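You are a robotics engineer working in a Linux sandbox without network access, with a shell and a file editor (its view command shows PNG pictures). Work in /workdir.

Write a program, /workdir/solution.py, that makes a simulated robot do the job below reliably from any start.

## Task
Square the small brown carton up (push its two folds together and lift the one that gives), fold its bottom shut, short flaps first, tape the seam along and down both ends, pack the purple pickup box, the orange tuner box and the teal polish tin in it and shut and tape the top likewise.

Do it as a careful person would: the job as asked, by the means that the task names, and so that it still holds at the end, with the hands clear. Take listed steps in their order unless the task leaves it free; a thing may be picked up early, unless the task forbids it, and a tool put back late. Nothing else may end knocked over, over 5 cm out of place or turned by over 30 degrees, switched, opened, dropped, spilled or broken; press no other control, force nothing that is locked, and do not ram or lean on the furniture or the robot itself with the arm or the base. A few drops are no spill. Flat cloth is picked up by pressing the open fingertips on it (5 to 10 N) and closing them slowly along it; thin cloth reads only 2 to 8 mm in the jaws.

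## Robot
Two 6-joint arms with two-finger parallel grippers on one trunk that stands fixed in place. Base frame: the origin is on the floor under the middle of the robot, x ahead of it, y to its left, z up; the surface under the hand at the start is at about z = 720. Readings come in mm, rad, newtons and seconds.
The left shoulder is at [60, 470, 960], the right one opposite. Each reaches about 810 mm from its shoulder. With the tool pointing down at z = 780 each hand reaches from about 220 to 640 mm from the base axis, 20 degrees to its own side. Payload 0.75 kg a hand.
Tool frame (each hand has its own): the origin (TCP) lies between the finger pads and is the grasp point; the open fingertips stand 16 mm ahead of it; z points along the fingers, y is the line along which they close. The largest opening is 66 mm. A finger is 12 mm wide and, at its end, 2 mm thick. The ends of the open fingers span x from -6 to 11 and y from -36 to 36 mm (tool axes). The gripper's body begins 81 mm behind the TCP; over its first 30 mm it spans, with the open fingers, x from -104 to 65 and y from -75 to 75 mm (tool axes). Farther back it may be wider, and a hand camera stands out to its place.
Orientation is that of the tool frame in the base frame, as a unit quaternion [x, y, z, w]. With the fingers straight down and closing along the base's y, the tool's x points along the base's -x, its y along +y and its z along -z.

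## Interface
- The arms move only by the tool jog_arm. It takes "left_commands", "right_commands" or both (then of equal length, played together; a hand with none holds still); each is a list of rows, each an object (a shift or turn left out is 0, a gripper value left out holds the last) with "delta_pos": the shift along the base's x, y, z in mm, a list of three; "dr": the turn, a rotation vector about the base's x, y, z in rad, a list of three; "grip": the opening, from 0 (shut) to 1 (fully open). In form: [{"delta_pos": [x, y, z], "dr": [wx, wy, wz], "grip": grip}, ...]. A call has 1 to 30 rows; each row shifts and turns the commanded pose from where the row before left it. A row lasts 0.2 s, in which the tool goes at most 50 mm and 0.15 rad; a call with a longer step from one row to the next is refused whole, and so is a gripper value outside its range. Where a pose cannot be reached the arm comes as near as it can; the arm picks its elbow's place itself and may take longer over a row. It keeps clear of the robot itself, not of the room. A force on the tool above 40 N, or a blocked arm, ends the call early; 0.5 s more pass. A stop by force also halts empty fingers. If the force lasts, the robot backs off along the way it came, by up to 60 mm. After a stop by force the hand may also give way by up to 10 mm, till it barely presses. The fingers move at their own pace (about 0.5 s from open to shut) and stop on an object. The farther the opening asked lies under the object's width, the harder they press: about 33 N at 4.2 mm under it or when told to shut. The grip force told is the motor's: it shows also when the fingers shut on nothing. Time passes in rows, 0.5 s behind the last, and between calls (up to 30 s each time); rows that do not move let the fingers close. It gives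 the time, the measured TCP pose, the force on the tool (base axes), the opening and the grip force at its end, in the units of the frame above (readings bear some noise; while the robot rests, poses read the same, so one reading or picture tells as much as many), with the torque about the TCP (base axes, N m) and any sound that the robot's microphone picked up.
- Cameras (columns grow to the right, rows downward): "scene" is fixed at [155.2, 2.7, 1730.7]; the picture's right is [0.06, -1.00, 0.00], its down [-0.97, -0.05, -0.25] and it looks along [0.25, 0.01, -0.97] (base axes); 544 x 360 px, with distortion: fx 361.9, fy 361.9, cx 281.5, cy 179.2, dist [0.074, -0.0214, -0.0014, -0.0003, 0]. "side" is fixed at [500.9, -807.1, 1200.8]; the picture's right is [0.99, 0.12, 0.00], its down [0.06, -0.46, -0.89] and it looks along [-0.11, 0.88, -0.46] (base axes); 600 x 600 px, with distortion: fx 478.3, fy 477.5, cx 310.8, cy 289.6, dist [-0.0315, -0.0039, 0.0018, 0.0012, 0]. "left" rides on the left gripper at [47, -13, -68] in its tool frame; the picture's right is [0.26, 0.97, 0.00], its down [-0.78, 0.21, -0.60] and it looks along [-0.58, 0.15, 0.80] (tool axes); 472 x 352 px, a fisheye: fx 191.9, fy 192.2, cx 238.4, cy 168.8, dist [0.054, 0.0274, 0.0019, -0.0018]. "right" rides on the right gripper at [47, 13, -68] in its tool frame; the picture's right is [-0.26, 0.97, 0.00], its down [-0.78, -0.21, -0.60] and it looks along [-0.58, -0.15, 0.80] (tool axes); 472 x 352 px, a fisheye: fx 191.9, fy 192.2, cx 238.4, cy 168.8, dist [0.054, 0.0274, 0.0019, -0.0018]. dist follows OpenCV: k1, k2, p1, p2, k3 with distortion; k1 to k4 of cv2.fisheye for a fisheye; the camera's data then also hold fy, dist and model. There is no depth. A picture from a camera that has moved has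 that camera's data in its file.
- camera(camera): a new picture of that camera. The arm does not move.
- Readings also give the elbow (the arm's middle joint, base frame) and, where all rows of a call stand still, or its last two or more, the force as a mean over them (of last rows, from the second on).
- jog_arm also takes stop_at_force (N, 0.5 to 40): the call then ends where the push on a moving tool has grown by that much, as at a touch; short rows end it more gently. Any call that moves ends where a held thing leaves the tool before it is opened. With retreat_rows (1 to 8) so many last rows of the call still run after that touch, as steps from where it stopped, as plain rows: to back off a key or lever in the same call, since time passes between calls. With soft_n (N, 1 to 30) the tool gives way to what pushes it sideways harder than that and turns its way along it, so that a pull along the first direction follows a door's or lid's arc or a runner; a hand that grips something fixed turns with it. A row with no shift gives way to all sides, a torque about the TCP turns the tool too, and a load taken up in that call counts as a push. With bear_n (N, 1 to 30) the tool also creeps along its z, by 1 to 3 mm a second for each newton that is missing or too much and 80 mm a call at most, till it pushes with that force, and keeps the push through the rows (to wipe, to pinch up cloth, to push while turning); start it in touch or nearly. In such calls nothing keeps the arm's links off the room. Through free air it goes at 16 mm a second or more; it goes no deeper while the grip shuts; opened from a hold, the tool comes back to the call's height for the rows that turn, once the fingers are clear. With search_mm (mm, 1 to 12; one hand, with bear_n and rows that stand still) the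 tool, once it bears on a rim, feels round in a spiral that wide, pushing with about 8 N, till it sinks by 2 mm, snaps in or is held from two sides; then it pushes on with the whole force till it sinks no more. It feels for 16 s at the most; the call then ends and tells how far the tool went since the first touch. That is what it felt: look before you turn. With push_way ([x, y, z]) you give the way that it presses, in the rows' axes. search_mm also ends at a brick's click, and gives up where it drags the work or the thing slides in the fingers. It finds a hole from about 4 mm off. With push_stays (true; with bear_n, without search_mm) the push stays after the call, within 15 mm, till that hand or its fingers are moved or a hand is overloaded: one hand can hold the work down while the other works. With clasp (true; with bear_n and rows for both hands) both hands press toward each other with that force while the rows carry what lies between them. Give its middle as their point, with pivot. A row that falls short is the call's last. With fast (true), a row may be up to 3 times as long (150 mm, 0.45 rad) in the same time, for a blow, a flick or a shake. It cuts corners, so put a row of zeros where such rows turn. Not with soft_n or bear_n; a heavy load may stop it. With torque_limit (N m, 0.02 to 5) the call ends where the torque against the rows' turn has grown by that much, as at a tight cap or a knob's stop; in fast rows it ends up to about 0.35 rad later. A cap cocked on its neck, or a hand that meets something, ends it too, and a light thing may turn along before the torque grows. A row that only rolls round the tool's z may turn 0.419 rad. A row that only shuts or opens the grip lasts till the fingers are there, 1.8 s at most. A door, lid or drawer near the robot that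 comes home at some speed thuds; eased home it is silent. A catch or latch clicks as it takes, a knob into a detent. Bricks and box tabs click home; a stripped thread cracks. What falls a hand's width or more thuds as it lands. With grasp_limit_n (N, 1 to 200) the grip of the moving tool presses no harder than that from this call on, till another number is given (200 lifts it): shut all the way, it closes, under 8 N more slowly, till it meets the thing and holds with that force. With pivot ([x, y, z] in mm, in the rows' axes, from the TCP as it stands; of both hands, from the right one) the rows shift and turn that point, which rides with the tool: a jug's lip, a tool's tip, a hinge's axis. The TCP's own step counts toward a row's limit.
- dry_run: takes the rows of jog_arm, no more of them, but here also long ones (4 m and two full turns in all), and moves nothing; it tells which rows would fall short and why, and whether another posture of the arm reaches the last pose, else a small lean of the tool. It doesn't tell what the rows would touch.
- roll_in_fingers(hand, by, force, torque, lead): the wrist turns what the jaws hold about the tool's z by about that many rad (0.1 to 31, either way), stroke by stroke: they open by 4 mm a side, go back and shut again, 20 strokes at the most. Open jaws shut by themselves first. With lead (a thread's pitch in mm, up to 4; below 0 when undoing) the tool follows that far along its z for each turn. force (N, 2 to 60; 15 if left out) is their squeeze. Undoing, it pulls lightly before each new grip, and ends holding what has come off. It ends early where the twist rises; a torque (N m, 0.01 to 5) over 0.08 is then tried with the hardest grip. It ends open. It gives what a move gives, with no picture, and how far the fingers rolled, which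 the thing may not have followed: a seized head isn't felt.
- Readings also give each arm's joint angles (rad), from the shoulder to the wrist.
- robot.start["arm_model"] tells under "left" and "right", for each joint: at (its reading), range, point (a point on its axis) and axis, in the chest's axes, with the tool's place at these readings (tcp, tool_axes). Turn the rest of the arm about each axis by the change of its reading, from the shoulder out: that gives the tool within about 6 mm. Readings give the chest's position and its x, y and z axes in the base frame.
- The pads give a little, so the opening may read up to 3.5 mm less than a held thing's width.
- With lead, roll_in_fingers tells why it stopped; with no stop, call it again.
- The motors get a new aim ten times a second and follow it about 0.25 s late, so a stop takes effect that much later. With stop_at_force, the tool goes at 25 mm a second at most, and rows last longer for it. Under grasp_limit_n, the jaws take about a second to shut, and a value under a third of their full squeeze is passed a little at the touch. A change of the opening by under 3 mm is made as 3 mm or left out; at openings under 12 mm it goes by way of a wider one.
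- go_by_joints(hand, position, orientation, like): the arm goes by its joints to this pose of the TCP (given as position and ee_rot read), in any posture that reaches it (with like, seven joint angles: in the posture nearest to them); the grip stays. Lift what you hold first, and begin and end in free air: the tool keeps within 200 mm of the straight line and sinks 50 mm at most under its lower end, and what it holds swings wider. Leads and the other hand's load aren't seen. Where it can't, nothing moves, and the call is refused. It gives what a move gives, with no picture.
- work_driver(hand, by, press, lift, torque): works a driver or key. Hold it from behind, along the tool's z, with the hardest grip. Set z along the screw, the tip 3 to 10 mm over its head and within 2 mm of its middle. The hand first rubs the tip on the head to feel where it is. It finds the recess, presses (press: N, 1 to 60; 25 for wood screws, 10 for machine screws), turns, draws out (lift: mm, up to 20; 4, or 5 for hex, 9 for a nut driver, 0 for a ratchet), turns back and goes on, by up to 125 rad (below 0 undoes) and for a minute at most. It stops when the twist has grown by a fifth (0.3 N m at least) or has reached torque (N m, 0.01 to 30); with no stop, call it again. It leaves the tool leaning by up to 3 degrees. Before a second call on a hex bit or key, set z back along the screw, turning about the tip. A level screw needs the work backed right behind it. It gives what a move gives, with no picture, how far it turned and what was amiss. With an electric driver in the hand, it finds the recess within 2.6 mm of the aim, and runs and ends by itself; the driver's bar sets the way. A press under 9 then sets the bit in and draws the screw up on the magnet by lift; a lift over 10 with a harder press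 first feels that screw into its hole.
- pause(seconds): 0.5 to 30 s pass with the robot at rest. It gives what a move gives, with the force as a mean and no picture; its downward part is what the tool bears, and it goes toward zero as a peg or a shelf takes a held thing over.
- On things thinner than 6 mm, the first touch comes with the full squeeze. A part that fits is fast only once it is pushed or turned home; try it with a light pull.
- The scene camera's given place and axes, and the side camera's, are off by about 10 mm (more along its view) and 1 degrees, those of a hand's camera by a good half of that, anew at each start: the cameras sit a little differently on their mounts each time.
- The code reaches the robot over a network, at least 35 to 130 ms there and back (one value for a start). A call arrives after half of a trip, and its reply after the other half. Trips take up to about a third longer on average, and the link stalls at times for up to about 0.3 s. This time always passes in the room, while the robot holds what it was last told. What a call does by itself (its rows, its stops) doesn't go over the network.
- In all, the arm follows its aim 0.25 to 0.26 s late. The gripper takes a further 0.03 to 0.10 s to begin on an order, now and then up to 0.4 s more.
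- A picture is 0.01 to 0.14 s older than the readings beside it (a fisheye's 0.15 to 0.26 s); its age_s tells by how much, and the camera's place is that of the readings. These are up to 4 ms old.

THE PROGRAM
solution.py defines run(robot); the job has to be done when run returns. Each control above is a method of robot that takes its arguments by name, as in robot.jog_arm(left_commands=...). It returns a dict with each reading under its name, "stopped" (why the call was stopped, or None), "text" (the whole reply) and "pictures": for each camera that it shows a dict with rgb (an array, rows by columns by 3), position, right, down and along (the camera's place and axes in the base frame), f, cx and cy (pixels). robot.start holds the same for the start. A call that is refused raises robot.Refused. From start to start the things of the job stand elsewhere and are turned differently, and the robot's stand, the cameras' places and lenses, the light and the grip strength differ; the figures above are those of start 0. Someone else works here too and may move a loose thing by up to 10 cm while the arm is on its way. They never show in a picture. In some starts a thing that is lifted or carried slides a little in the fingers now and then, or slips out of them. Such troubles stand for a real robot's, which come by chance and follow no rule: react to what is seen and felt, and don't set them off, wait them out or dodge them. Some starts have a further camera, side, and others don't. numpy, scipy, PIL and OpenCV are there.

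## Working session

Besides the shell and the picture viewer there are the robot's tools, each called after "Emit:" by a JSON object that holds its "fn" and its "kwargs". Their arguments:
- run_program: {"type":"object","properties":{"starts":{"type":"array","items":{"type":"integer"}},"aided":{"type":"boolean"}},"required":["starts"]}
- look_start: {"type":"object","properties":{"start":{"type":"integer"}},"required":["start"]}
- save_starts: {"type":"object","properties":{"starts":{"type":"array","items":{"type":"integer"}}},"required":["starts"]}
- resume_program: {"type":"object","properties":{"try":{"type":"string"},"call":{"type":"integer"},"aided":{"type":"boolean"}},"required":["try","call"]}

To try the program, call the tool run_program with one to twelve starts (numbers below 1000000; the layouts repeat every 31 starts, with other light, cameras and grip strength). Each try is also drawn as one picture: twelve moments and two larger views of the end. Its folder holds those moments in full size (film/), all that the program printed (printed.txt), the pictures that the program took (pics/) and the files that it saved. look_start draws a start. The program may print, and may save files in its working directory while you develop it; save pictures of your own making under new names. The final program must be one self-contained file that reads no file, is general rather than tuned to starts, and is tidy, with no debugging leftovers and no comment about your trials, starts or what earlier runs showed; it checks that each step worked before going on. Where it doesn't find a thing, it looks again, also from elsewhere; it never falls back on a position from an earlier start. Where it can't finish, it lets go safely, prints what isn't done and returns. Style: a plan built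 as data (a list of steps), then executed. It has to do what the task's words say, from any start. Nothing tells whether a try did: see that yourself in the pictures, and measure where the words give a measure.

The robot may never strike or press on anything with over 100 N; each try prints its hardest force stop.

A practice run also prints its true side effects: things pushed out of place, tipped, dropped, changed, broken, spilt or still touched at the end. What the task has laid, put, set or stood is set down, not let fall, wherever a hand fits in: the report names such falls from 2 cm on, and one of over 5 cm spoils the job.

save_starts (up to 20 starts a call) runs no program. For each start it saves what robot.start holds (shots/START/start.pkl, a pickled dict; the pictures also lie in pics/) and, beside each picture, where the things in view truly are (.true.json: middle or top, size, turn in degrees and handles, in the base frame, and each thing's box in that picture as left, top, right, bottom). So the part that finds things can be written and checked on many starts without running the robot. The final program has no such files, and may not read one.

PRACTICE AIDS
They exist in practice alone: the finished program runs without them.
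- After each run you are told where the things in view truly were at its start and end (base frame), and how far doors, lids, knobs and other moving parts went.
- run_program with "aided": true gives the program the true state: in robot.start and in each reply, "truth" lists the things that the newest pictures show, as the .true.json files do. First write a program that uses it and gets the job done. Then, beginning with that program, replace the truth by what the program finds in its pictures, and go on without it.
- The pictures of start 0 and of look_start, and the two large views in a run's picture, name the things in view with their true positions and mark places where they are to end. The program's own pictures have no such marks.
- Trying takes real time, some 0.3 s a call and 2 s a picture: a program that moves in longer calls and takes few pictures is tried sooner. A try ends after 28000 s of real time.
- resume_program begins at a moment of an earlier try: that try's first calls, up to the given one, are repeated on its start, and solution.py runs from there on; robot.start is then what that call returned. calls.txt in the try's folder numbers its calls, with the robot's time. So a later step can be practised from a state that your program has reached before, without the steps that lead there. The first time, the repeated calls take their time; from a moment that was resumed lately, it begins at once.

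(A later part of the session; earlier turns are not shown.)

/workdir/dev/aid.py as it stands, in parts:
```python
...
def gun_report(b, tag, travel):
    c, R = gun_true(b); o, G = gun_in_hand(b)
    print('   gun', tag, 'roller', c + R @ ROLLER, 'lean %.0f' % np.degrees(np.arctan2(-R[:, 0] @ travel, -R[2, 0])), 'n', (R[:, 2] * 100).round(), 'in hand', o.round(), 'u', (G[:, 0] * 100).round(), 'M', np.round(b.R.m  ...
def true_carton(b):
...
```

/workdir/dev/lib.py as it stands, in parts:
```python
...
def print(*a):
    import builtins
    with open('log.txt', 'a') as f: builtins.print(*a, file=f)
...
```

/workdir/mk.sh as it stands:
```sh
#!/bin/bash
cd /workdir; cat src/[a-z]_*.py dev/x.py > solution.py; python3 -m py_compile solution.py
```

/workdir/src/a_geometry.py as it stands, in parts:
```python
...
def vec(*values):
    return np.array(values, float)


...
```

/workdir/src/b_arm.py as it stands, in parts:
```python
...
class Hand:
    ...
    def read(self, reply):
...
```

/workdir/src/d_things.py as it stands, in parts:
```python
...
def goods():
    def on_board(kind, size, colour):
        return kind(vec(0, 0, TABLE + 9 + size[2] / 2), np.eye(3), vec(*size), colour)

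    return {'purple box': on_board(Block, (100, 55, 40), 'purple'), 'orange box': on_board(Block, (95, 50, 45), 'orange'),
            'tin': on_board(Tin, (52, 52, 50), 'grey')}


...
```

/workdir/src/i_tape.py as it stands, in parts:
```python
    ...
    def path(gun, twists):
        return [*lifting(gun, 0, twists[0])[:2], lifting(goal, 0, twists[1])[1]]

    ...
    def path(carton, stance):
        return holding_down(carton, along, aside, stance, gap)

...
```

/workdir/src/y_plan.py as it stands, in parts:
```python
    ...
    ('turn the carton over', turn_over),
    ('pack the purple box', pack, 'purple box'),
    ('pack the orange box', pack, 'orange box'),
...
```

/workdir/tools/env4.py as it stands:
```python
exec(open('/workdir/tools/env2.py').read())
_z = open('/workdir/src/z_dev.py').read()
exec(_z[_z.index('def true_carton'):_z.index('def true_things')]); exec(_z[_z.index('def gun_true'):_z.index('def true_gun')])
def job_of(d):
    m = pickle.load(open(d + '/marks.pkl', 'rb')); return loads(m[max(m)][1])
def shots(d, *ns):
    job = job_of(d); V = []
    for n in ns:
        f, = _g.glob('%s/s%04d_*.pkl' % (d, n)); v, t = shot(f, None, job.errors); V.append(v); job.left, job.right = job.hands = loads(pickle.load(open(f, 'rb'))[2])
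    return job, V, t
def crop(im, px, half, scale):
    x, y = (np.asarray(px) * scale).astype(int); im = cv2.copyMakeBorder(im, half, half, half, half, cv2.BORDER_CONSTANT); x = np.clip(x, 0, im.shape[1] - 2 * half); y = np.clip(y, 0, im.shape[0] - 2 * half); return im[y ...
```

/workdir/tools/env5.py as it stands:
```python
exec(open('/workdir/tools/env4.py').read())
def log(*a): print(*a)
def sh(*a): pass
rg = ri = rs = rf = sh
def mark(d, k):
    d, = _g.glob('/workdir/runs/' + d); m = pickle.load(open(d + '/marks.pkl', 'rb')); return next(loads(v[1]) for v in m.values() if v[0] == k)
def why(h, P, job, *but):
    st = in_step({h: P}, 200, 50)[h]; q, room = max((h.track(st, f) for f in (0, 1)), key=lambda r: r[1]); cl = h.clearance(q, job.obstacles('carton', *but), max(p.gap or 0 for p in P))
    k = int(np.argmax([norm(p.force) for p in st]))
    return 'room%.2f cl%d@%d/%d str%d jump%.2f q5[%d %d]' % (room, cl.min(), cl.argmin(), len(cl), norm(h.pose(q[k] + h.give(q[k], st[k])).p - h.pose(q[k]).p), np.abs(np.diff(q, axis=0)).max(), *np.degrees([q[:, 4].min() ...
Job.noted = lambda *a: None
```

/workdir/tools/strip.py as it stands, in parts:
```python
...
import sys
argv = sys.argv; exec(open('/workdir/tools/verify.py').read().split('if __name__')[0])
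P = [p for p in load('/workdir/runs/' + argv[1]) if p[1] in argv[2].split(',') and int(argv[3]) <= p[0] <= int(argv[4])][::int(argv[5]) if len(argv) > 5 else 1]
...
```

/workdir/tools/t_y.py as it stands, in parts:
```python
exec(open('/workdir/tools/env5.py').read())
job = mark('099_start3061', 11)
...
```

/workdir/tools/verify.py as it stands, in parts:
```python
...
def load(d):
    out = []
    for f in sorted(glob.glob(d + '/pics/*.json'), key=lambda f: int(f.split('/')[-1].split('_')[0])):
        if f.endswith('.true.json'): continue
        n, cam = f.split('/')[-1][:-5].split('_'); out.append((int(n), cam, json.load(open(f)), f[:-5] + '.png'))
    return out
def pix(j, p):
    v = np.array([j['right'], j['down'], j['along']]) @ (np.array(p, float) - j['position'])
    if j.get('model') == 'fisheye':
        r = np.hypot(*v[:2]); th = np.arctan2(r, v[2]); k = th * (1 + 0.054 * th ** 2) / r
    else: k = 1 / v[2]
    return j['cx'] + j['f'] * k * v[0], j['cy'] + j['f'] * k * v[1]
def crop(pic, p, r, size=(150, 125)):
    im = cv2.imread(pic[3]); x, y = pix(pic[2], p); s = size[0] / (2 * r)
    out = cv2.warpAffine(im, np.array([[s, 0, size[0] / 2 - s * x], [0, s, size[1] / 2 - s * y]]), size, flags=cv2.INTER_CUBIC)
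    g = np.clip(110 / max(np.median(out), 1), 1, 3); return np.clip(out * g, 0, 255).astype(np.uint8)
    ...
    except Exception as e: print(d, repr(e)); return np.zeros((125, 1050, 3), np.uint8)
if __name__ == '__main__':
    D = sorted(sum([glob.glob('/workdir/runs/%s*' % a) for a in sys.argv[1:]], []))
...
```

View /workdir/view/m.png

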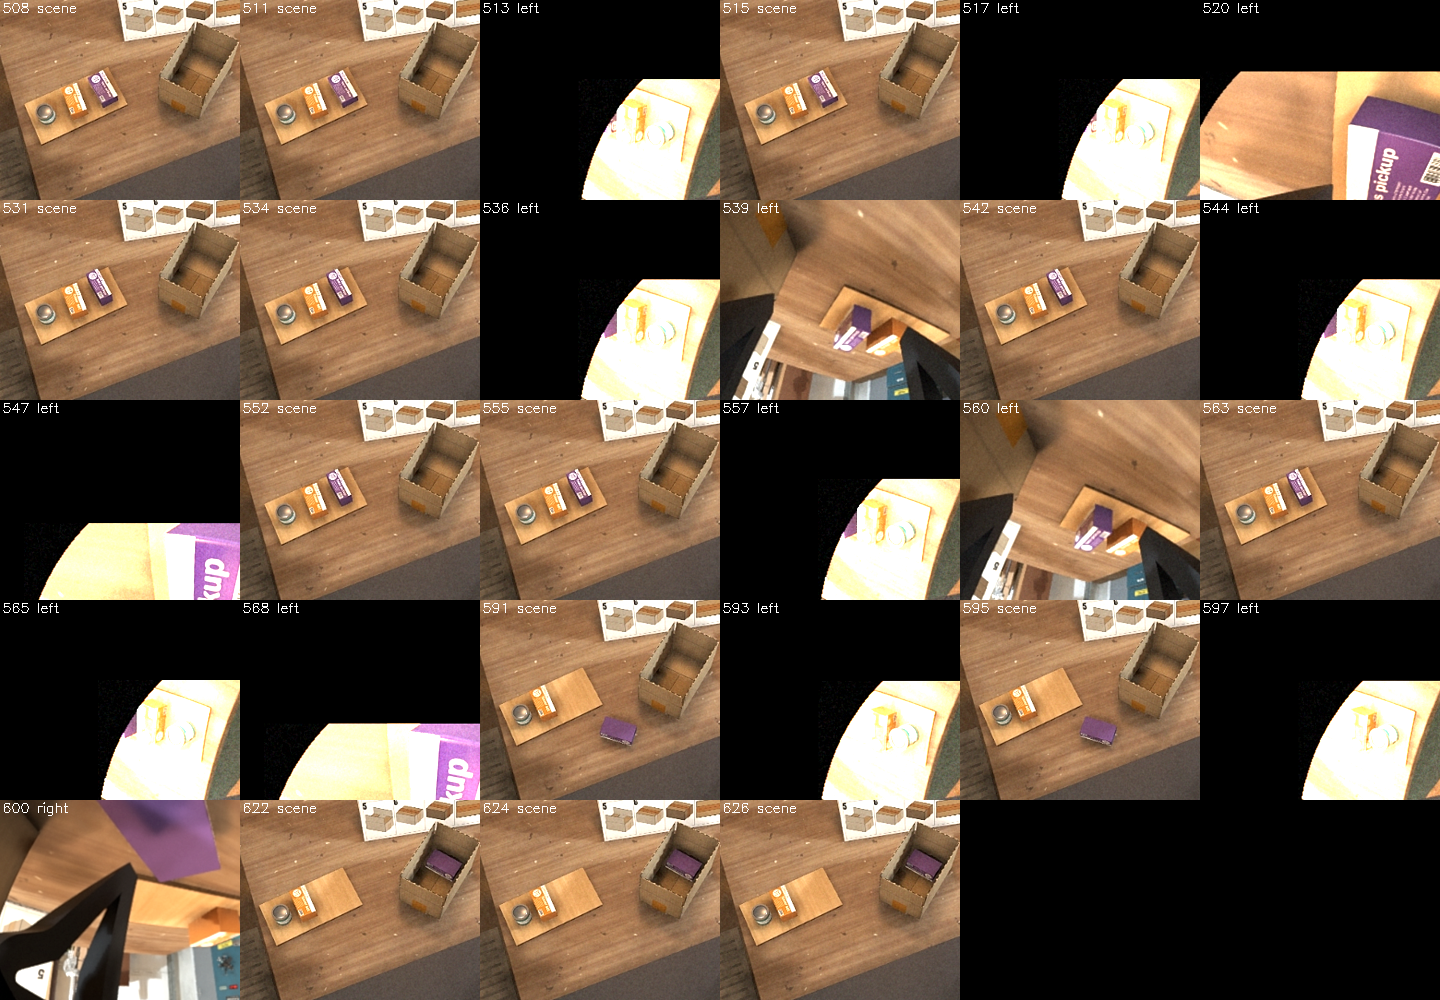

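```bash
cd /workdir && python3 - <<'EOF'
exec(open('/workdir/tools/env5.py').read())
cam=np.array([[0.26,0.97,0],[-0.78,0.21,-0.60],[-0.58,0.15,0.80]])
for n in (520,547,568):
    j=json.load(open('/workdir/runs/106_start3109/pics/%d_left.json'%n)); A=np.array([j['right'],j['down'],j['along']]); R=A.T@np.linalg.inv(cam.T)
    print(n,'z',R[:,2].round(2),'y',R[:,1].round(2),'lean %.0f'%np.degrees(np.arcsin(R[2,1])),'tcp',(np.array(j['position'])-R@vec(47,-13,-68)).round())
print(goods())
import collections
C=collections.Counter(); bad=[]
for L in sorted(_g.glob('/workdir/runs/09*/log.txt')+_g.glob('/workdir/runs/10*/log.txt')):
    T=open(L).read().split('\n'); what=''
    for k,l in enumerate(T):
        if '== ' in l and 'pack the' in l: what=l.split('pack the ')[1][:3]
        m=re.match(r'\d+ +spot \[.*\] (-?\d+) (-?\d+) (-?\d+) ',l)
        if m:
            nxt=[x for x in T[k+1:k+6] if ' held l' in x or 'between' in x or ' astride l' in x]
            C[what,abs(int(m[3]))]+=1
            if abs(int(m[3]))==12: bad.append((L[14:27],what,m[2],m[3],[re.sub(r' C ?\[.*?\]| f\[.*?\]| d-\d+','',x) for x in nxt]))
print(sorted(C.items()))
for b in bad: print(*b)
EOF
grep -l "between the fingers" runs/0[89]*/log.txt runs/10*/log.txt runs/096*/printed.txt | xargs grep -H "between the fingers" | cut -c1-150; sed -n 484,496p runs/106_start3109/calls.txt
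```

```text
520 z [ 0.4  0.1 -0.9] y [-0.1  1.   0. ] lean 2 tcp [465.  94. 804.]
547 z [ 0.4  0.1 -0.9] y [-0.1  1.   0. ] lean 2 tcp [492. 119. 803.]
568 z [ 0.4  0.1 -0.9] y [-0.1  1.   0. ] lean 2 tcp [491. 120. 803.]
{'purple box': Block(middle=array([  0.,   0., 749.]), axes=array([[1., 0., 0.],
       [0., 1., 0.],
       [0., 0., 1.]]), size=array([100.,  55.,  40.]), colour='purple'), 'orange box': Block(middle=array([  0. ,   0. , 751.5]), axes=array([[1., 0., 0.],
       [0., 1., 0.],
       [0., 0., 1.]]), size=array([95., 50., 45.]), colour='orange'), 'tin': Tin(middle=array([  0.,   0., 754.]), axes=array([[1., 0., 0.],
       [0., 1., 0.],
       [0., 0., 1.]]), size=array([52., 52., 50.]), colour='grey')}
[(('ora', 0), 100), (('ora', 12), 7), (('pur', 0), 76), (('pur', 6), 4), (('pur', 12), 17), (('tin', 0), 98)]
093_start115/ pur -24 12 ['459 astride l e[-1 0 3] o66 in [-6 -3 13] z [729.0, 769.0] tilt 0 dy0 ', '460 held l e[-1 -1 3] o58 in [-5 -3 13] z [729.0, 769.0] tilt 0 dy0 ']
093_start116/ pur -12 12 ['477 astride l e[0 -1 0] o66 in [-4 -3 11] z [729.0, 769.0] tilt 0 dy0 ', '478 held l e[2 -2 0] o57 in [-5 -3 10] z [729.0, 769.0] tilt 0 dy0 ']
093_start116/ pur 24 -12 ['516 astride l e[0 1 0] o66 in [7 0 10] z [729.0, 769.0] tilt 0 dy-1 ', '517 held l e[1 -1 0] o57 in [6 3 10] z [729.0, 769.0] tilt 0 dy-1 ']
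094_start110/ pur 24 -12 ['607 astride l e[3 1 0] o66 in [6 3 10] z [720.0, 760.0] tilt 0 dy1 ', '608 held l e[3 0 -1] o58 in [6 1 10] z [720.0, 760.0] tilt 0 dy1 ']
094_start110/ ora 12 -12 ['738 astride l e[1 1 0] o66 in [3 2 15] z [720.0, 765.0] tilt 0 dy1 ', '739 held l e[2 0 0] o52 in [5 2 14] z [720.0, 765.0] tilt 0 dy0 ']
094_start116/ pur 24 -12 ['478 astride l e[0 0 -1] o66 in [6 1 9] z [729.0, 769.0] tilt 0 dy-1 ', '479 held l e[1 -1 -1] o58 in [6 3 9] z [729.0, 769.0] tilt 0 dy0 ']
095_start134/ pur -12 -12 ['489 astride l e[-1 -1 0] o66 in [-4 -2 12] z [729.0, 769.0] tilt 0 dy0 ', '490 held l e[1 -2 0] o58 in [-4 -1 12] z [729.0, 769.0] tilt 0 dy0 ']
097_start3017 pur -12 -12 ['481 astride l e[0 0 0] o66 in [-3 -1 12] z [729.0, 769.0] tilt 0 dy0 ', '482 held l e[1 -2 -1] o57 in [-4 -2 11] z [729.0, 769.0] tilt 0 dy-1 ']
099_start3041 ora 0 12 ['567 astride l e[0 1 0] o66 in [-2 -1 15] z [720.0, 765.0] tilt 0 dy0 ', '568 held l e[0 0 0] o52 in [-1 -3 14] z [720.0, 765.0] tilt 0 dy0 ']
099_start3048 pur -12 -12 ['487 astride l e[1 0 1] o66 in [-1 0 13] z [729.0, 769.0] tilt 0 dy0 ', '488 held l e[1 -1 1] o58 in [-1 0 13] z [729.0, 769.0] tilt 0 dy0 ']
099_start3061 pur -12 12 ['500 astride l e[-1 -1 0] o66 in [-3 -3 11] z [729.0, 769.0] tilt 0 dy-1 ', '501 held l e[0 -1 0] o57 in [-5 -3 11] z [729.0, 769.0] tilt 0 dy-1 ']
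099_start3061 ora 24 -12 ['606 astride l e[0 1 2] o66 in [5 -1 17] z [720.0, 765.0] tilt 0 dy0 ', '607 pack the orange box: the orange box is not between the fingers']
099_start3061 ora 24 -12 ['632 astride l e[0 0 1] o66 in [5 -1 15] z [720.0, 765.0] tilt 0 dy0 ', '633 pack the orange box: the orange box is not between the fingers']
099_start3061 ora 12 -12 ['658 astride l e[-1 0 0] o66 in [3 -2 15] z [720.0, 765.0] tilt 0 dy0 ', '659 held l e[-1 1 -2] o54 in [2 -2 14] z [720.0, 765.0] tilt 0 dy0 ']
102_start3070 pur 24 12 ['521 astride l e[-2 0 0] o66 in [6 -2 10] z [720.0, 760.0] tilt 0 dy1 ', '522 held l e[-1 -1 0] o57 in [5 -1 10] z [720.0, 760.0] tilt 0 dy1 ']
102_start3072 ora 24 -12 ['588 astride l e[-1 0 -1] o66 in [4 2 7] z [720.0, 775.0] tilt 6 dy1 ', '589 held l e[1 -1 -1] o54 in [5 0 7] z [720.0, 775.0] tilt 6 dy0 ']
102_start3075 pur 12 -12 ['647 astride l e[0 -1 0] o66 in [6 1 12] z [720.0, 760.0] tilt 0 dy0 ', '648 held l e[0 -2 0] o58 in [6 1 11] z [720.0, 760.0] tilt 0 dy0 ']
102_start3092 pur -12 12 ['519 astride l e[0 3 3] o66 in [-5 -1 14] z [729.0, 769.0] tilt 0 dy0 ', '520 held l e[1 1 3] o57 in [-6 -3 13] z [729.0, 769.0] tilt 0 dy0 ']
104_start3079 pur -12 -12 ['509 astride l e[0 0 -1] o66 in [-3 -2 11] z [729.0, 769.0] tilt 0 dy0 ', '510 held l e[0 -2 -1] o58 in [-4 -2 10] z [729.0, 769.0] tilt 0 dy0 ']
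104_start3079 ora 24 12 ['621 astride l e[0 1 -1] o66 in [7 2 13] z [720.0, 765.0] tilt 0 dy0 ', '622 held l e[0 0 0] o53 in [7 -1 13] z [720.0, 765.0] tilt 0 dy-1 ']
104_start3080 pur 24 12 ['554 astride l e[-2 -2 -1] o66 in [7 0 9] z [720.0, 760.0] tilt 0 dy-1 ', '555 held l e[-1 -3 -1] o58 in [8 -1 8] z [720.0, 760.0] tilt 0 dy-1 ']
104_start3092 pur 24 -12 ['507 astride l e[1 1 0] o66 in [8 2 9] z [729.0, 769.0] tilt 0 dy0 ', '508 held l e[2 0 0] o58 in [9 2 9] z [729.0, 769.0] tilt 0 dy0 ']
105_start3091 pur -24 12 ['509 astride l e[1 1 -2] o66 in [-7 -3 8] z [729.0, 769.0] tilt 0 dy0 ', '510 held l e[1 0 -2] o57 in [-6 -3 8] z [729.0, 769.0] tilt 0 dy0 ']
105_start3091 pur -24 12 ['548 astride l e[0 0 -1] o66 in [-5 -3 9] z [729.0, 769.0] tilt 0 dy0 ', '549 held l e[2 -1 -1] o58 in [-6 -4 8] z [729.0, 769.0] tilt 0 dy0 ']
runs/080_start43/log.txt:599 pack the tin: the tin is not between the fingers
runs/080_start44/log.txt:285 tape the bottom: the gun is not between the fingers
runs/095_start128/log.txt:899 pack the orange box: the orange box is not between the fingers
runs/099_start3061/log.txt:607 pack the orange box: the orange box is not between the fingers
runs/099_start3061/log.txt:633 pack the orange box: the orange box is not between the fingers
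484 964.8 s camera
485 967.2 s jog_arm
486 968.0 s jog_arm
487 968.9 s jog_arm
488 970.3 s jog_arm
489 972.1 s jog_arm
490 973.5 s jog_arm
491 974.4 s jog_arm
492 975.2 s jog_arm
493 977.8 s jog_arm
494 983.2 s jog_arm
495 983.3 s camera
496 983.4 s camera
```

```bash
cd /workdir && python3 - <<'EOF'
import cv2, numpy as np, glob
d='/workdir/runs/106_start3109/pics/'
T=[]
for n in ('515_scene','520_left','531_scene','516_side','547_left','532_side'):
    im=cv2.imread(d+n+'.png')
    if 'scene' in n: im=im[40:220,110:350]
    if 'side' in n: im=im[150:375,150:450]
    im=cv2.resize(im,(520,390),interpolation=cv2.INTER_CUBIC); cv2.putText(im,n,(3,14),0,0.5,(255,255,255),1); T.append(im)
cv2.imwrite('/workdir/view/m.png',np.vstack([np.hstack(T[:3]),np.hstack(T[3:])]))
EOF
sed -n 497,525p runs/106_start3109/calls.txt | tr '\n' ';'; ls runs/106_start3109 runs/106_start3109/film; grep -n "def settle" -A24 src/b_arm.py; grep -n "def grip" -A14 src/b_arm.py
```

```text
497 991.4 s pause;498 991.5 s camera;499 991.6 s camera;500 991.7 s camera;501 997.9 s jog_arm;502 999.0 s pause;503 999.1 s camera;504 1005.2 s jog_arm;505 1006.4 s pause;506 1006.5 s camera;507 1006.6 s camera;508 1006.7 s camera;509 1014.6 s jog_arm;510 1015.7 s pause;511 1015.8 s camera;512 1017.7 s jog_arm;513 1018.8 s jog_arm;514 1021.4 s jog_arm;515 1026.4 s jog_arm;516 1026.5 s camera;517 1026.6 s camera;518 1034.4 s pause;519 1034.5 s camera;520 1034.6 s camera;521 1034.7 s camera;522 1040.9 s jog_arm;523 1042.0 s pause;524 1042.1 s camera;525 1048.2 s jog_arm;runs/106_start3109:
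calls.txt
film
film.png
pics
printed.txt
solution.py

runs/106_start3109/film:
00_0s.png
01_556s.png
02_955s.png
03_1238s.png
04_1367s.png
05_1471s.png
06_1555s.png
07_1633s.png
08_1716s.png
09_1800s.png
10_1938s.png
11_1974s.png
309:    def settle(self, goals, within=2.0, rounds=2, **options):
310-        """Move, then take up the sag that the readings show."""
311-        self.move(goals, **options)
312-        for _ in range(rounds):
313-            off = {hand: replace(hand.goal, gap=None) for hand in goals if norm(hand.miss) > within}
314-            if not off:
315-                break
316-            for hand in off:
317-                hand.sag = np.clip(hand.sag - hand.miss, -30, 30)
318-            self.move(off)
319-
320-    def release(self, *hands):
321-        """Stop pushing, and stay where the hands are."""
322-        for hand in hands:
323-            hand.sag = np.zeros(3)
324-        self.move({hand: hand.at for hand in hands}, speed=60)
325-
326-    def touch(self, hand, way, expected, beyond=12, force=3):
327-        """Feel along the way for something that should lie so far ahead. A stop well short of it is only friction."""
328-        start = hand.at.p
329-        for _ in range(3):
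330-            self.shift({hand: way * 2.5}, speed=12)
331-            if not self.shift({hand: way * (expected + beyond - (hand.at.p - start) @ way)}, speed=12, stop_at_force=force):
332-                return False
333-            if (hand.at.p - start) @ way > expected - 8:
78:def gripper_parts(gap, side):
79-    """Corner points, in the tool's axes, of the fingers, the rail, the two cameras and the motor."""
80-    def block(xs, ys, zs):
81-        return list(product(xs, ys, zs))
82-
83-    fingers = [sum((block((2.5 - w, 2.5 + w), (s * gap / 2, s * (gap / 2 + t)), [z])
84-                    for z, w, t in ((16, 6.5, 2), (-17, 17, 12), (-50, 28, 22), (-81, 28, 30))), []) for s in (1, -1)]
85-    mount = [(x, y, z) for x, z in ((-101, -96), (-63, -113), (-111, -117), (-73, -140), (-30, -140)) for y in (-22, 22)]
86-    return [np.array(part, float) for part in (
87-        *fingers, block((-35, 35), (-75, -25, 25, 75), (-81, -111)), mount,
88-        block((29, 65), (-13 * side - 18, -13 * side + 18), (-50, -86)), block((-32, 32), (-35, 35), (-125, -170)))]
89-
90-
91-class Hand:
92-    def __init__(self, name):
--
302:    def grip(self, gaps, **options):
303-        self.send({hand: [replace(hand.sent, gap=gap)] for hand, gap in gaps.items()}, **options)
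304-
305-    def let_go(self, hand, gap):
306-        hand.holds = hand.held = None
307-        self.grip({hand: gap})
308-
309-    def settle(self, goals, within=2.0, rounds=2, **options):
310-        """Move, then take up the sag that the readings show."""
311-        self.move(goals, **options)
312-        for _ in range(rounds):
313-            off = {hand: replace(hand.goal, gap=None) for hand in goals if norm(hand.miss) > within}
314-            if not off:
315-                break
316-            for hand in off:
```

View /workdir/view/m.png

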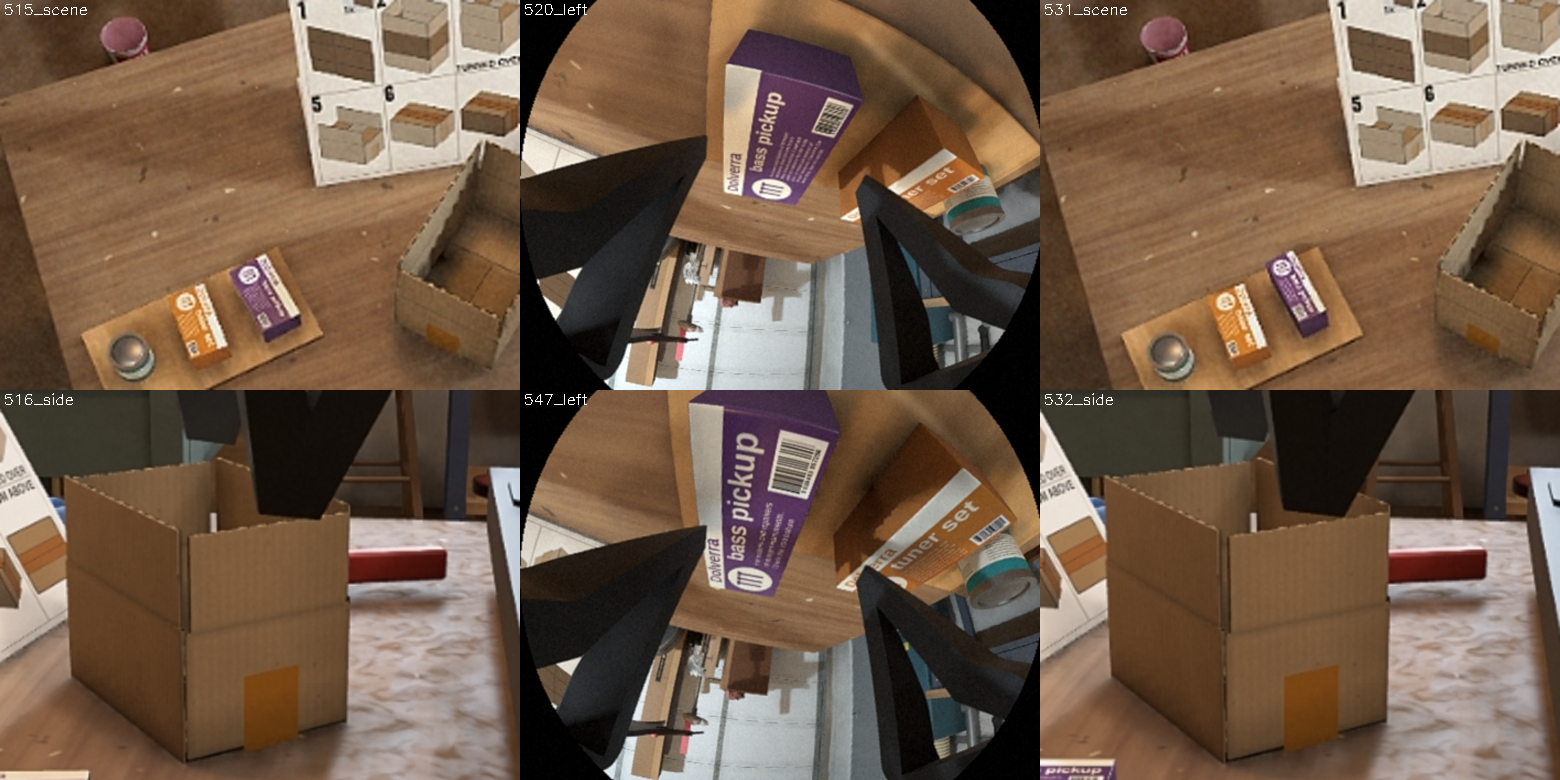

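```bash
cd /workdir && sed -n 1,80p src/d_things.py; grep -n "def goods" -A8 src/d_things.py; echo; cat > /tmp/t5.py <<'EOF'
import glob,pickle,os,collections
n=0; C=collections.Counter()
for d in sorted(glob.glob('/workdir/runs/09[0-9]_*')+glob.glob('/workdir/runs/10[0-5]_*')):
    fs=sorted(glob.glob(d+'/s*_scene.pkl'))
    if len(fs)<40: continue
    n+=1; seen={}
    for f in fs:
        t=pickle.load(open(f,'rb'))[1]
        for k in ('purple pickup box','orange tuner box','teal polish tin'):
            g=t.get(k)
            if g and g['tilt']>45 and k not in seen and g['foot_top_z'][0]<740: seen[k]=1; print(d[14:],os.path.basename(f),k,g['centre'],g['tilt'],g['foot_top_z'])
print(n)
EOF
python3 /tmp/t5.py; grep -c "left the tool" runs/09*/log.txt runs/10*/log.txt | awk -F: '{s+=$2} END{print s}'; grep -h "^[0-9]* pack the.*left the tool" runs/09*/log.txt runs/10*/log.txt | sed 's/^[0-9]* //; s/: stopped in row [0-9]*//; s/:.*//' | sort | uniq -c
```

```text
# ---------------------------------------------------------------------------------------------------------------------
# The things of the job
# ---------------------------------------------------------------------------------------------------------------------
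LONG, SHORT, FLAP, CARD, TAPE = 210.0, 140.0, 70.0, 3.5, 48.0
LONG_HINGE, SHORT_HINGE = 50.5, 47.0
TOP, BOTTOM = 0, 1
FRONT, RIGHT, BACK, LEFT = range(4)


@dataclass
class Thing:
    middle: np.ndarray
    axes: np.ndarray
    spread, weight = (10, 10, 3), 1.0

    @property
    def yaw(self):
        return azimuth(self.axes[:, 0])

    def moved(self, by):
        """Shifted by the first two values and turned about the upright by the third."""
        return replace(self, middle=self.middle + at_height(by, 0), axes=turn(Z, by[2]) @ self.axes)

    def placed(self, place, yaw):
        return self.moved([*(place - self.middle)[:2], yaw - self.yaw])

    def laid(self, level=TABLE):
        """The thing as it would lie flat beneath its place."""
        return replace(self, middle=at_height(self.middle, level + self.size[2] / 2), axes=turn(Z, self.yaw))

    def rivals(self, views):
        """Poses from which to fit the thing, where edges near its own may mislead."""
        return [self]

    def point(self, *local):
        return self.middle + self.axes @ vec(*local)

    def within(self, pose):
        """The thing in the axes of a tool at the pose."""
        return replace(self, middle=pose.R.T @ (self.middle - pose.p), axes=pose.R.T @ self.axes)

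    def carried(self, pose):
        return replace(self, middle=pose.point(self.middle), axes=pose.R @ self.axes)

    def holding(self, grip, moved):
        """The hand's pose that brings the thing, held at the grip, to where the moved one is."""
        turned = moved.axes @ self.axes.T
        return Pose(moved.middle + turned @ (grip.p - self.middle), turned @ grip.R)


@dataclass
class Block(Thing):
    """A box of goods, whose top has a pale strip and a round logo, or the board that the goods lie on."""
    size: np.ndarray
    colour: str

    def boxes(self):
        return [Box(self.middle, self.axes, self.size)]

    def paint(self):
        def label(u, v):
            return np.minimum(strip(u, v), logo(u, v))

        length, width, _ = self.size
        top = slab(0, 0, length, width)
        if self.colour == 'any':
            return [('any', top)]
        strip, logo = slab(0, width * 3 / 8, length, width / 4), disc(-length / 3, -width / 10, width / 4)
        return [(self.colour, lambda u, v: np.maximum(top(u, v), -label(u, v))), ('pale', label)]

    def outline(self, eye):
        outline = Outline.of_box(self.boxes()[0])
        if self.colour != 'any':
            strip = [self.point(*self.size * (end, 0.25, 0.5)) for end in (-0.5, 0.5)]
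            outline.edges = np.concatenate([outline.edges, [strip]])
        return outline


268:def goods():
269-    def on_board(kind, size, colour):
270-        return kind(vec(0, 0, TABLE + 9 + size[2] / 2), np.eye(3), vec(*size), colour)
271-
272-    return {'purple box': on_board(Block, (100, 55, 40), 'purple'), 'orange box': on_board(Block, (95, 50, 45), 'orange'),
273-            'tin': on_board(Tin, (52, 52, 50), 'grey')}
274-
275-
276-def outline_of(things, eye):

115
205
      5 pack the orange box (left hand)
      5 pack the orange box (right hand)
      5 pack the purple box (left hand)
      6 pack the purple box (right hand)
      2 pack the tin (left hand)
      8 pack the tin (right hand)
```

```bash
cd /workdir && python3 - <<'EOF'
import sys
exec(open('/workdir/tools/verify.py').read().split('if __name__')[0])
C = np.array([388, -148, 790]); u = np.array([np.cos(np.radians(-49)), np.sin(np.radians(-49)), 0])
def get(s,n): return next(p for p in load('/workdir/runs/106_start%d'%s) if p[0]==n)
def t(s,n,p,r):
    x=crop(get(s,n),p,r,(230,190)); cv2.putText(x,'%d:%d'%(s,n),(2,12),0,0.45,(255,255,255),1); return x
P=load('/workdir/runs/106_start3102'); print([(p[0],p[1][0]) for p in P if p[0]>1085])
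L=[p[0] for p in P if p[1]=='left'][-1]; R=[p[0] for p in P if p[1]=='right'][-1]; S=[p[0] for p in P if p[1]=='scene'][-2]
B=C+(0,0,70)
rows=[[t(3102,508,B+(0,0,20),66),t(3102,514,B-u*108,80),t(3102,515,B+u*108,80),t(3102,791,C,72),t(3102,S,C+(0,0,20),66),t(3102,L,C-u*108,80),t(3102,R,C+u*108,80)],
      [t(3110,n,B+(0,0,20),66) for n in (468,473,478,584)]+[t(3110,n,C+(0,0,20),66) for n in (1090,1220,1332)]]
cv2.imwrite('/workdir/view/m.png',np.vstack([np.hstack(r) for r in rows]))
EOF
```

```text
[(1091, 's'), (1092, 's'), (1093, 'r')]
```

View /workdir/view/m.png

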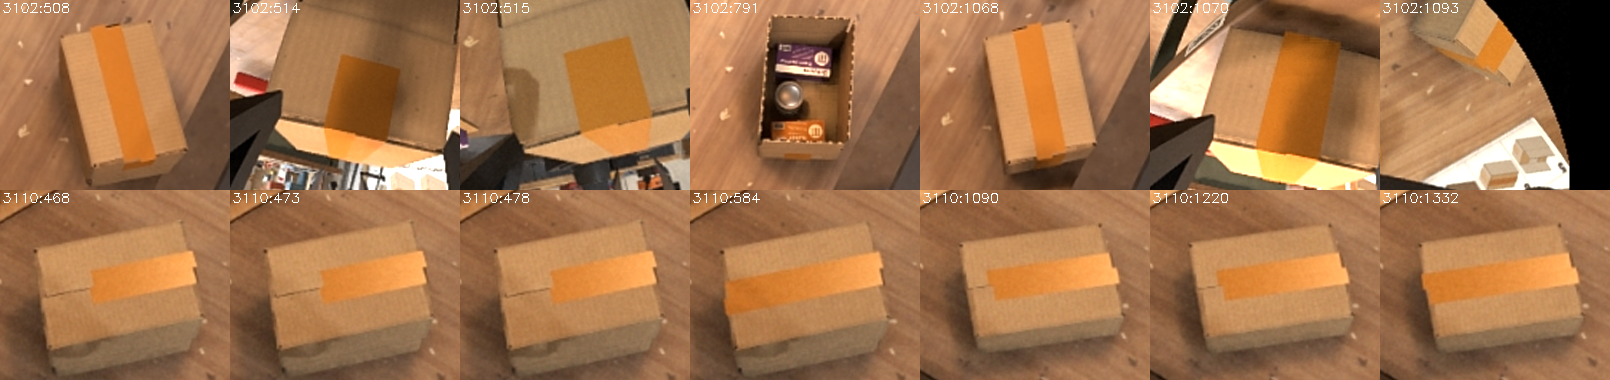

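```bash
cd /workdir
echo "RETRY=1" > dev/x.py && ./mk.sh && rm -rf runs/0[0-7]*_start*/pics && df -h /workdir | tail -1
```

```text
/dev/vda        252G   46G   36G  57% /
```

Emit:
{"fn": "run_program", "kwargs": {"starts": [3110,3109,3102], "aided": true}}

```text
start 3110: the program ran to its end; ended at 1855 s after 1033 calls; force stops 0; side effects: none; picture: runs/107_start3110/film.png
truly, at the start (base frame, mm): small brown carton middle [395.0, -124.0, 722.0], turned -119.0 degrees; purple pickup box middle [549.0, 118.0, 749.0], turned -113.0 degrees; small brown carton inside top [356.0, -102.0, 793.0], turned -119.0 degrees; orange tuner box middle [464.0, 160.0, 751.0], turned -120.0 degrees; teal polish tin middle [379.0, 202.0, 754.0], turned -116.0 degrees; small brown carton back top flap middle [403.0, -288.0, 731.0], turned to 0.0 degrees (shut 90.0, open 0.0); order board middle [464.0, 160.0, 724.0], turned -116.0 degrees; small brown carton back wall middle [328.0, -246.0, 731.0], turned to 178.0 degrees (shut 90.0, open 0.0); small brown carton front top flap middle [471.0, -166.0, 722.0], turned to 0.0 degrees (shut 90.0, open 0.0); small brown carton right wall middle [310.0, -277.0, 724.0], turned to 2.0 degrees (shut 90.0, open 0.0); small brown carton left top flap middle [484.0, -133.0, 728.0], turned to 0.0 degrees (shut 90.0, open 0.0); small brown carton left wall middle [412.0, -93.0, 728.0], turned to 2.0 degrees (shut 90.0, open 0.0); small brown carton back bottom flap middle [252.0, -204.0, 731.0], turned to 0.0 degrees (shut 90.0, open 0.0); small brown carton right bottom flap middle [238.0, -237.0, 724.0], turned to -0.0 degrees (shut 90.0, open 0.0); small brown carton front bottom flap middle [320.0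, -82.0, 722.0], turned to 0.0 degrees (shut 90.0, open 0.0); small brown carton left bottom flap middle [340.0, -53.0, 728.0], turned to 0.0 degrees (shut 90.0, open 0.0)
truly, at the end (base frame, mm): small brown carton middle [342.0, -196.0, 772.0], turned 129.0 degrees; red tape gun middle [439.0, -452.0, 749.0], turned -24.0 degrees
truly, parts that move: small brown carton back top flap turns from 90 (shut) to 0 (open) degrees: 0 at the start, -3 to 90.3 on the way, 90.3 at the end; small brown carton back wall turns from 90 (shut) to 0 (open) degrees: 178 at the start, 45 to 178 on the way, 92.7 at the end; small brown carton front top flap turns from 90 (shut) to 0 (open) degrees: 0 at the start, -0.6 to 90.3 on the way, 90.2 at the end; small brown carton right wall turns from 90 (shut) to 0 (open) degrees: 2 at the start, 2 to 135 on the way, 87.3 at the end; small brown carton left top flap turns from 90 (shut) to 0 (open) degrees: 0 at the start, 0 to 118 on the way, 90 at the end; small brown carton left wall turns from 90 (shut) to 0 (open) degrees: 2 at the start, 2 to 135 on the way, 87.3 at the end; small brown carton back bottom flap turns from 90 (shut) to 0 (open) degrees: 0 at the start, -1 to 90.3 on the way, 90 at the end; small brown carton right bottom flap turns from 90 (shut) to 0 (open) degrees: -0 at the start, -4.9 to 122.5 on the way, 89.7 at the end

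start 3109: the program ran to its end; ended at 1993 s after 1087 calls; force stops 0; side effects: none; picture: runs/107_start3109/film.png
truly, at the start (base frame, mm): small brown carton middle [366.0, -120.0, 722.0], turned -85.0 degrees; purple pickup box middle [492.0, 91.0, 749.0], turned -171.0 degrees; small brown carton inside top [321.0, -124.0, 793.0], turned -85.0 degrees; orange tuner box middle [482.0, 185.0, 751.0], turned -178.0 degrees; teal polish tin middle [473.0, 280.0, 754.0], turned -174.0 degrees; order board middle [482.0, 185.0, 724.0], turned -174.0 degrees; small brown carton back wall middle [377.0, -259.0, 731.0], turned to 178.0 degrees (shut 90.0, open 0.0); small brown carton back top flap middle [463.0, -252.0, 731.0], turned to 0.0 degrees (shut 90.0, open 0.0); small brown carton back bottom flap middle [291.0, -266.0, 731.0], turned to 0.0 degrees (shut 90.0, open 0.0); small brown carton front top flap middle [452.0, -113.0, 722.0], turned to 0.0 degrees (shut 90.0, open 0.0); small brown carton left wall middle [363.0, -85.0, 728.0], turned to 2.0 degrees (shut 90.0, open 0.0); small brown carton left top flap middle [445.0, -78.0, 728.0], turned to 0.0 degrees (shut 90.0, open 0.0); small brown carton front bottom flap middle [280.0, -127.0, 722.0], turned to 0.0 degrees (shut 90.0, open 0.0); small brown carton left bottom flap middle [281.0, -92.0, 728.0], turned to 0.0 degrees (shut 90.0, open 0.0); carton leaflet middle [693.0, -260.0, 853.0], turned -103.0 degrees; red tape gun middle [359.0, -491.0, 749.0], turned -5.0 degrees
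truly, at the end (base frame, mm): small brown carton middle [335.0, -191.0, 772.0], turned 129.0 degrees; red tape gun middle [392.0, -498.0, 749.0], turned 14.0 degrees
truly, parts that move: small brown carton back wall turns from 90 (shut) to 0 (open) degrees: 178 at the start, 45 to 178 on the way, 91.5 at the end; small brown carton back top flap turns from 90 (shut) to 0 (open) degrees: 0 at the start, -0.8 to 90.4 on the way, 90.3 at the end; small brown carton back bottom flap turns from 90 (shut) to 0 (open) degrees: 0 at the start, -1.3 to 90.3 on the way, 90 at the end; small brown carton front top flap turns from 90 (shut) to 0 (open) degrees: 0 at the start, -1.5 to 90.3 on the way, 90.2 at the end; small brown carton left wall turns from 90 (shut) to 0 (open) degrees: 2 at the start, 2 to 135 on the way, 88.5 at the end; small brown carton left top flap turns from 90 (shut) to 0 (open) degrees: 0 at the start, -0.7 to 117.5 on the way, 90 at the end; small brown carton front bottom flap turns from 90 (shut) to 0 (open) degrees: 0 at the start, 0 to 90.3 on the way, 90 at the end; small brown carton left bottom flap turns from 90 (shut) to 0 (open) degrees: 0 at the start, -4.3 to 124.1 on the way, 89.7 at the end

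start 3102: the program ran to its end; ended at 1643 s after 898 calls; force stops 0; side effects: none; picture: runs/107_start3102/film.png
truly, at the start (base frame, mm): small brown carton middle [508.0, -153.0, 722.0], turned -134.0 degrees; purple pickup box middle [534.0, 310.0, 749.0], turned 31.0 degrees; small brown carton inside top [476.0, -122.0, 793.0], turned -134.0 degrees; orange tuner box middle [579.0, 226.0, 751.0], turned 24.0 degrees; teal polish tin middle [624.0, 142.0, 754.0], turned 28.0 degrees; small brown carton back bottom flap middle [349.0, -195.0, 731.0], turned to 0.0 degrees (shut 90.0, open 0.0); small brown carton front bottom flap middle [446.0, -93.0, 722.0], turned to 0.0 degrees (shut 90.0, open 0.0); small brown carton right bottom flap middle [328.0, -223.0, 724.0], turned to -0.0 degrees (shut 90.0, open 0.0); small brown carton back wall middle [412.0, -254.0, 731.0], turned to 178.0 degrees (shut 90.0, open 0.0); small brown carton left bottom flap middle [473.0, -70.0, 728.0], turned to 0.0 degrees (shut 90.0, open 0.0); small brown carton left wall middle [533.0, -127.0, 728.0], turned to 2.0 degrees (shut 90.0, open 0.0); small brown carton back top flap middle [474.0, -314.0, 731.0], turned to 0.0 degrees (shut 90.0, open 0.0); small brown carton front top flap middle [571.0, -212.0, 722.0], turned to 0.0 degrees (shut 90.0, open 0.0); small brown carton left top flap middle [592.0, -184.0, 728.0], turned to 0.0 degrees (shut 90.0, open 0.0); order board middle [579.0, 226.0, 724.0], turned 28.0 degrees; carton leaflet middle [795.0, -218.0, 853.0], turned -89.0 degrees
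truly, at the end (base frame, mm): small brown carton middle [329.0, -198.0, 772.0], turned 129.0 degrees; red tape gun middle [490.0, -483.0, 749.0], turned 17.0 degrees
truly, parts that move: small brown carton back bottom flap turns from 90 (shut) to 0 (open) degrees: 0 at the start, -1.3 to 90.3 on the way, 90 at the end; small brown carton front bottom flap turns from 90 (shut) to 0 (open) degrees: 0 at the start, 0 to 90.4 on the way, 90 at the end; small brown carton right bottom flap turns from 90 (shut) to 0 (open) degrees: -0 at the start, -5 to 121.7 on the way, 89.7 at the end; small brown carton back wall turns from 90 (shut) to 0 (open) degrees: 178 at the start, 45 to 178 on the way, 92.7 at the end; small brown carton left bottom flap turns from 90 (shut) to 0 (open) degrees: 0 at the start, -4.9 to 124 on the way, 89.7 at the end; small brown carton left wall turns from 90 (shut) to 0 (open) degrees: 2 at the start, 2 to 135 on the way, 87.3 at the end; small brown carton back top flap turns from 90 (shut) to 0 (open) degrees: 0 at the start, -1.9 to 90.4 on the way, 90.3 at the end; small brown carton front top flap turns from 90 (shut) to 0 (open) degrees: 0 at the start, -1.2 to 90.3 on the way, 90.2 at the end
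```

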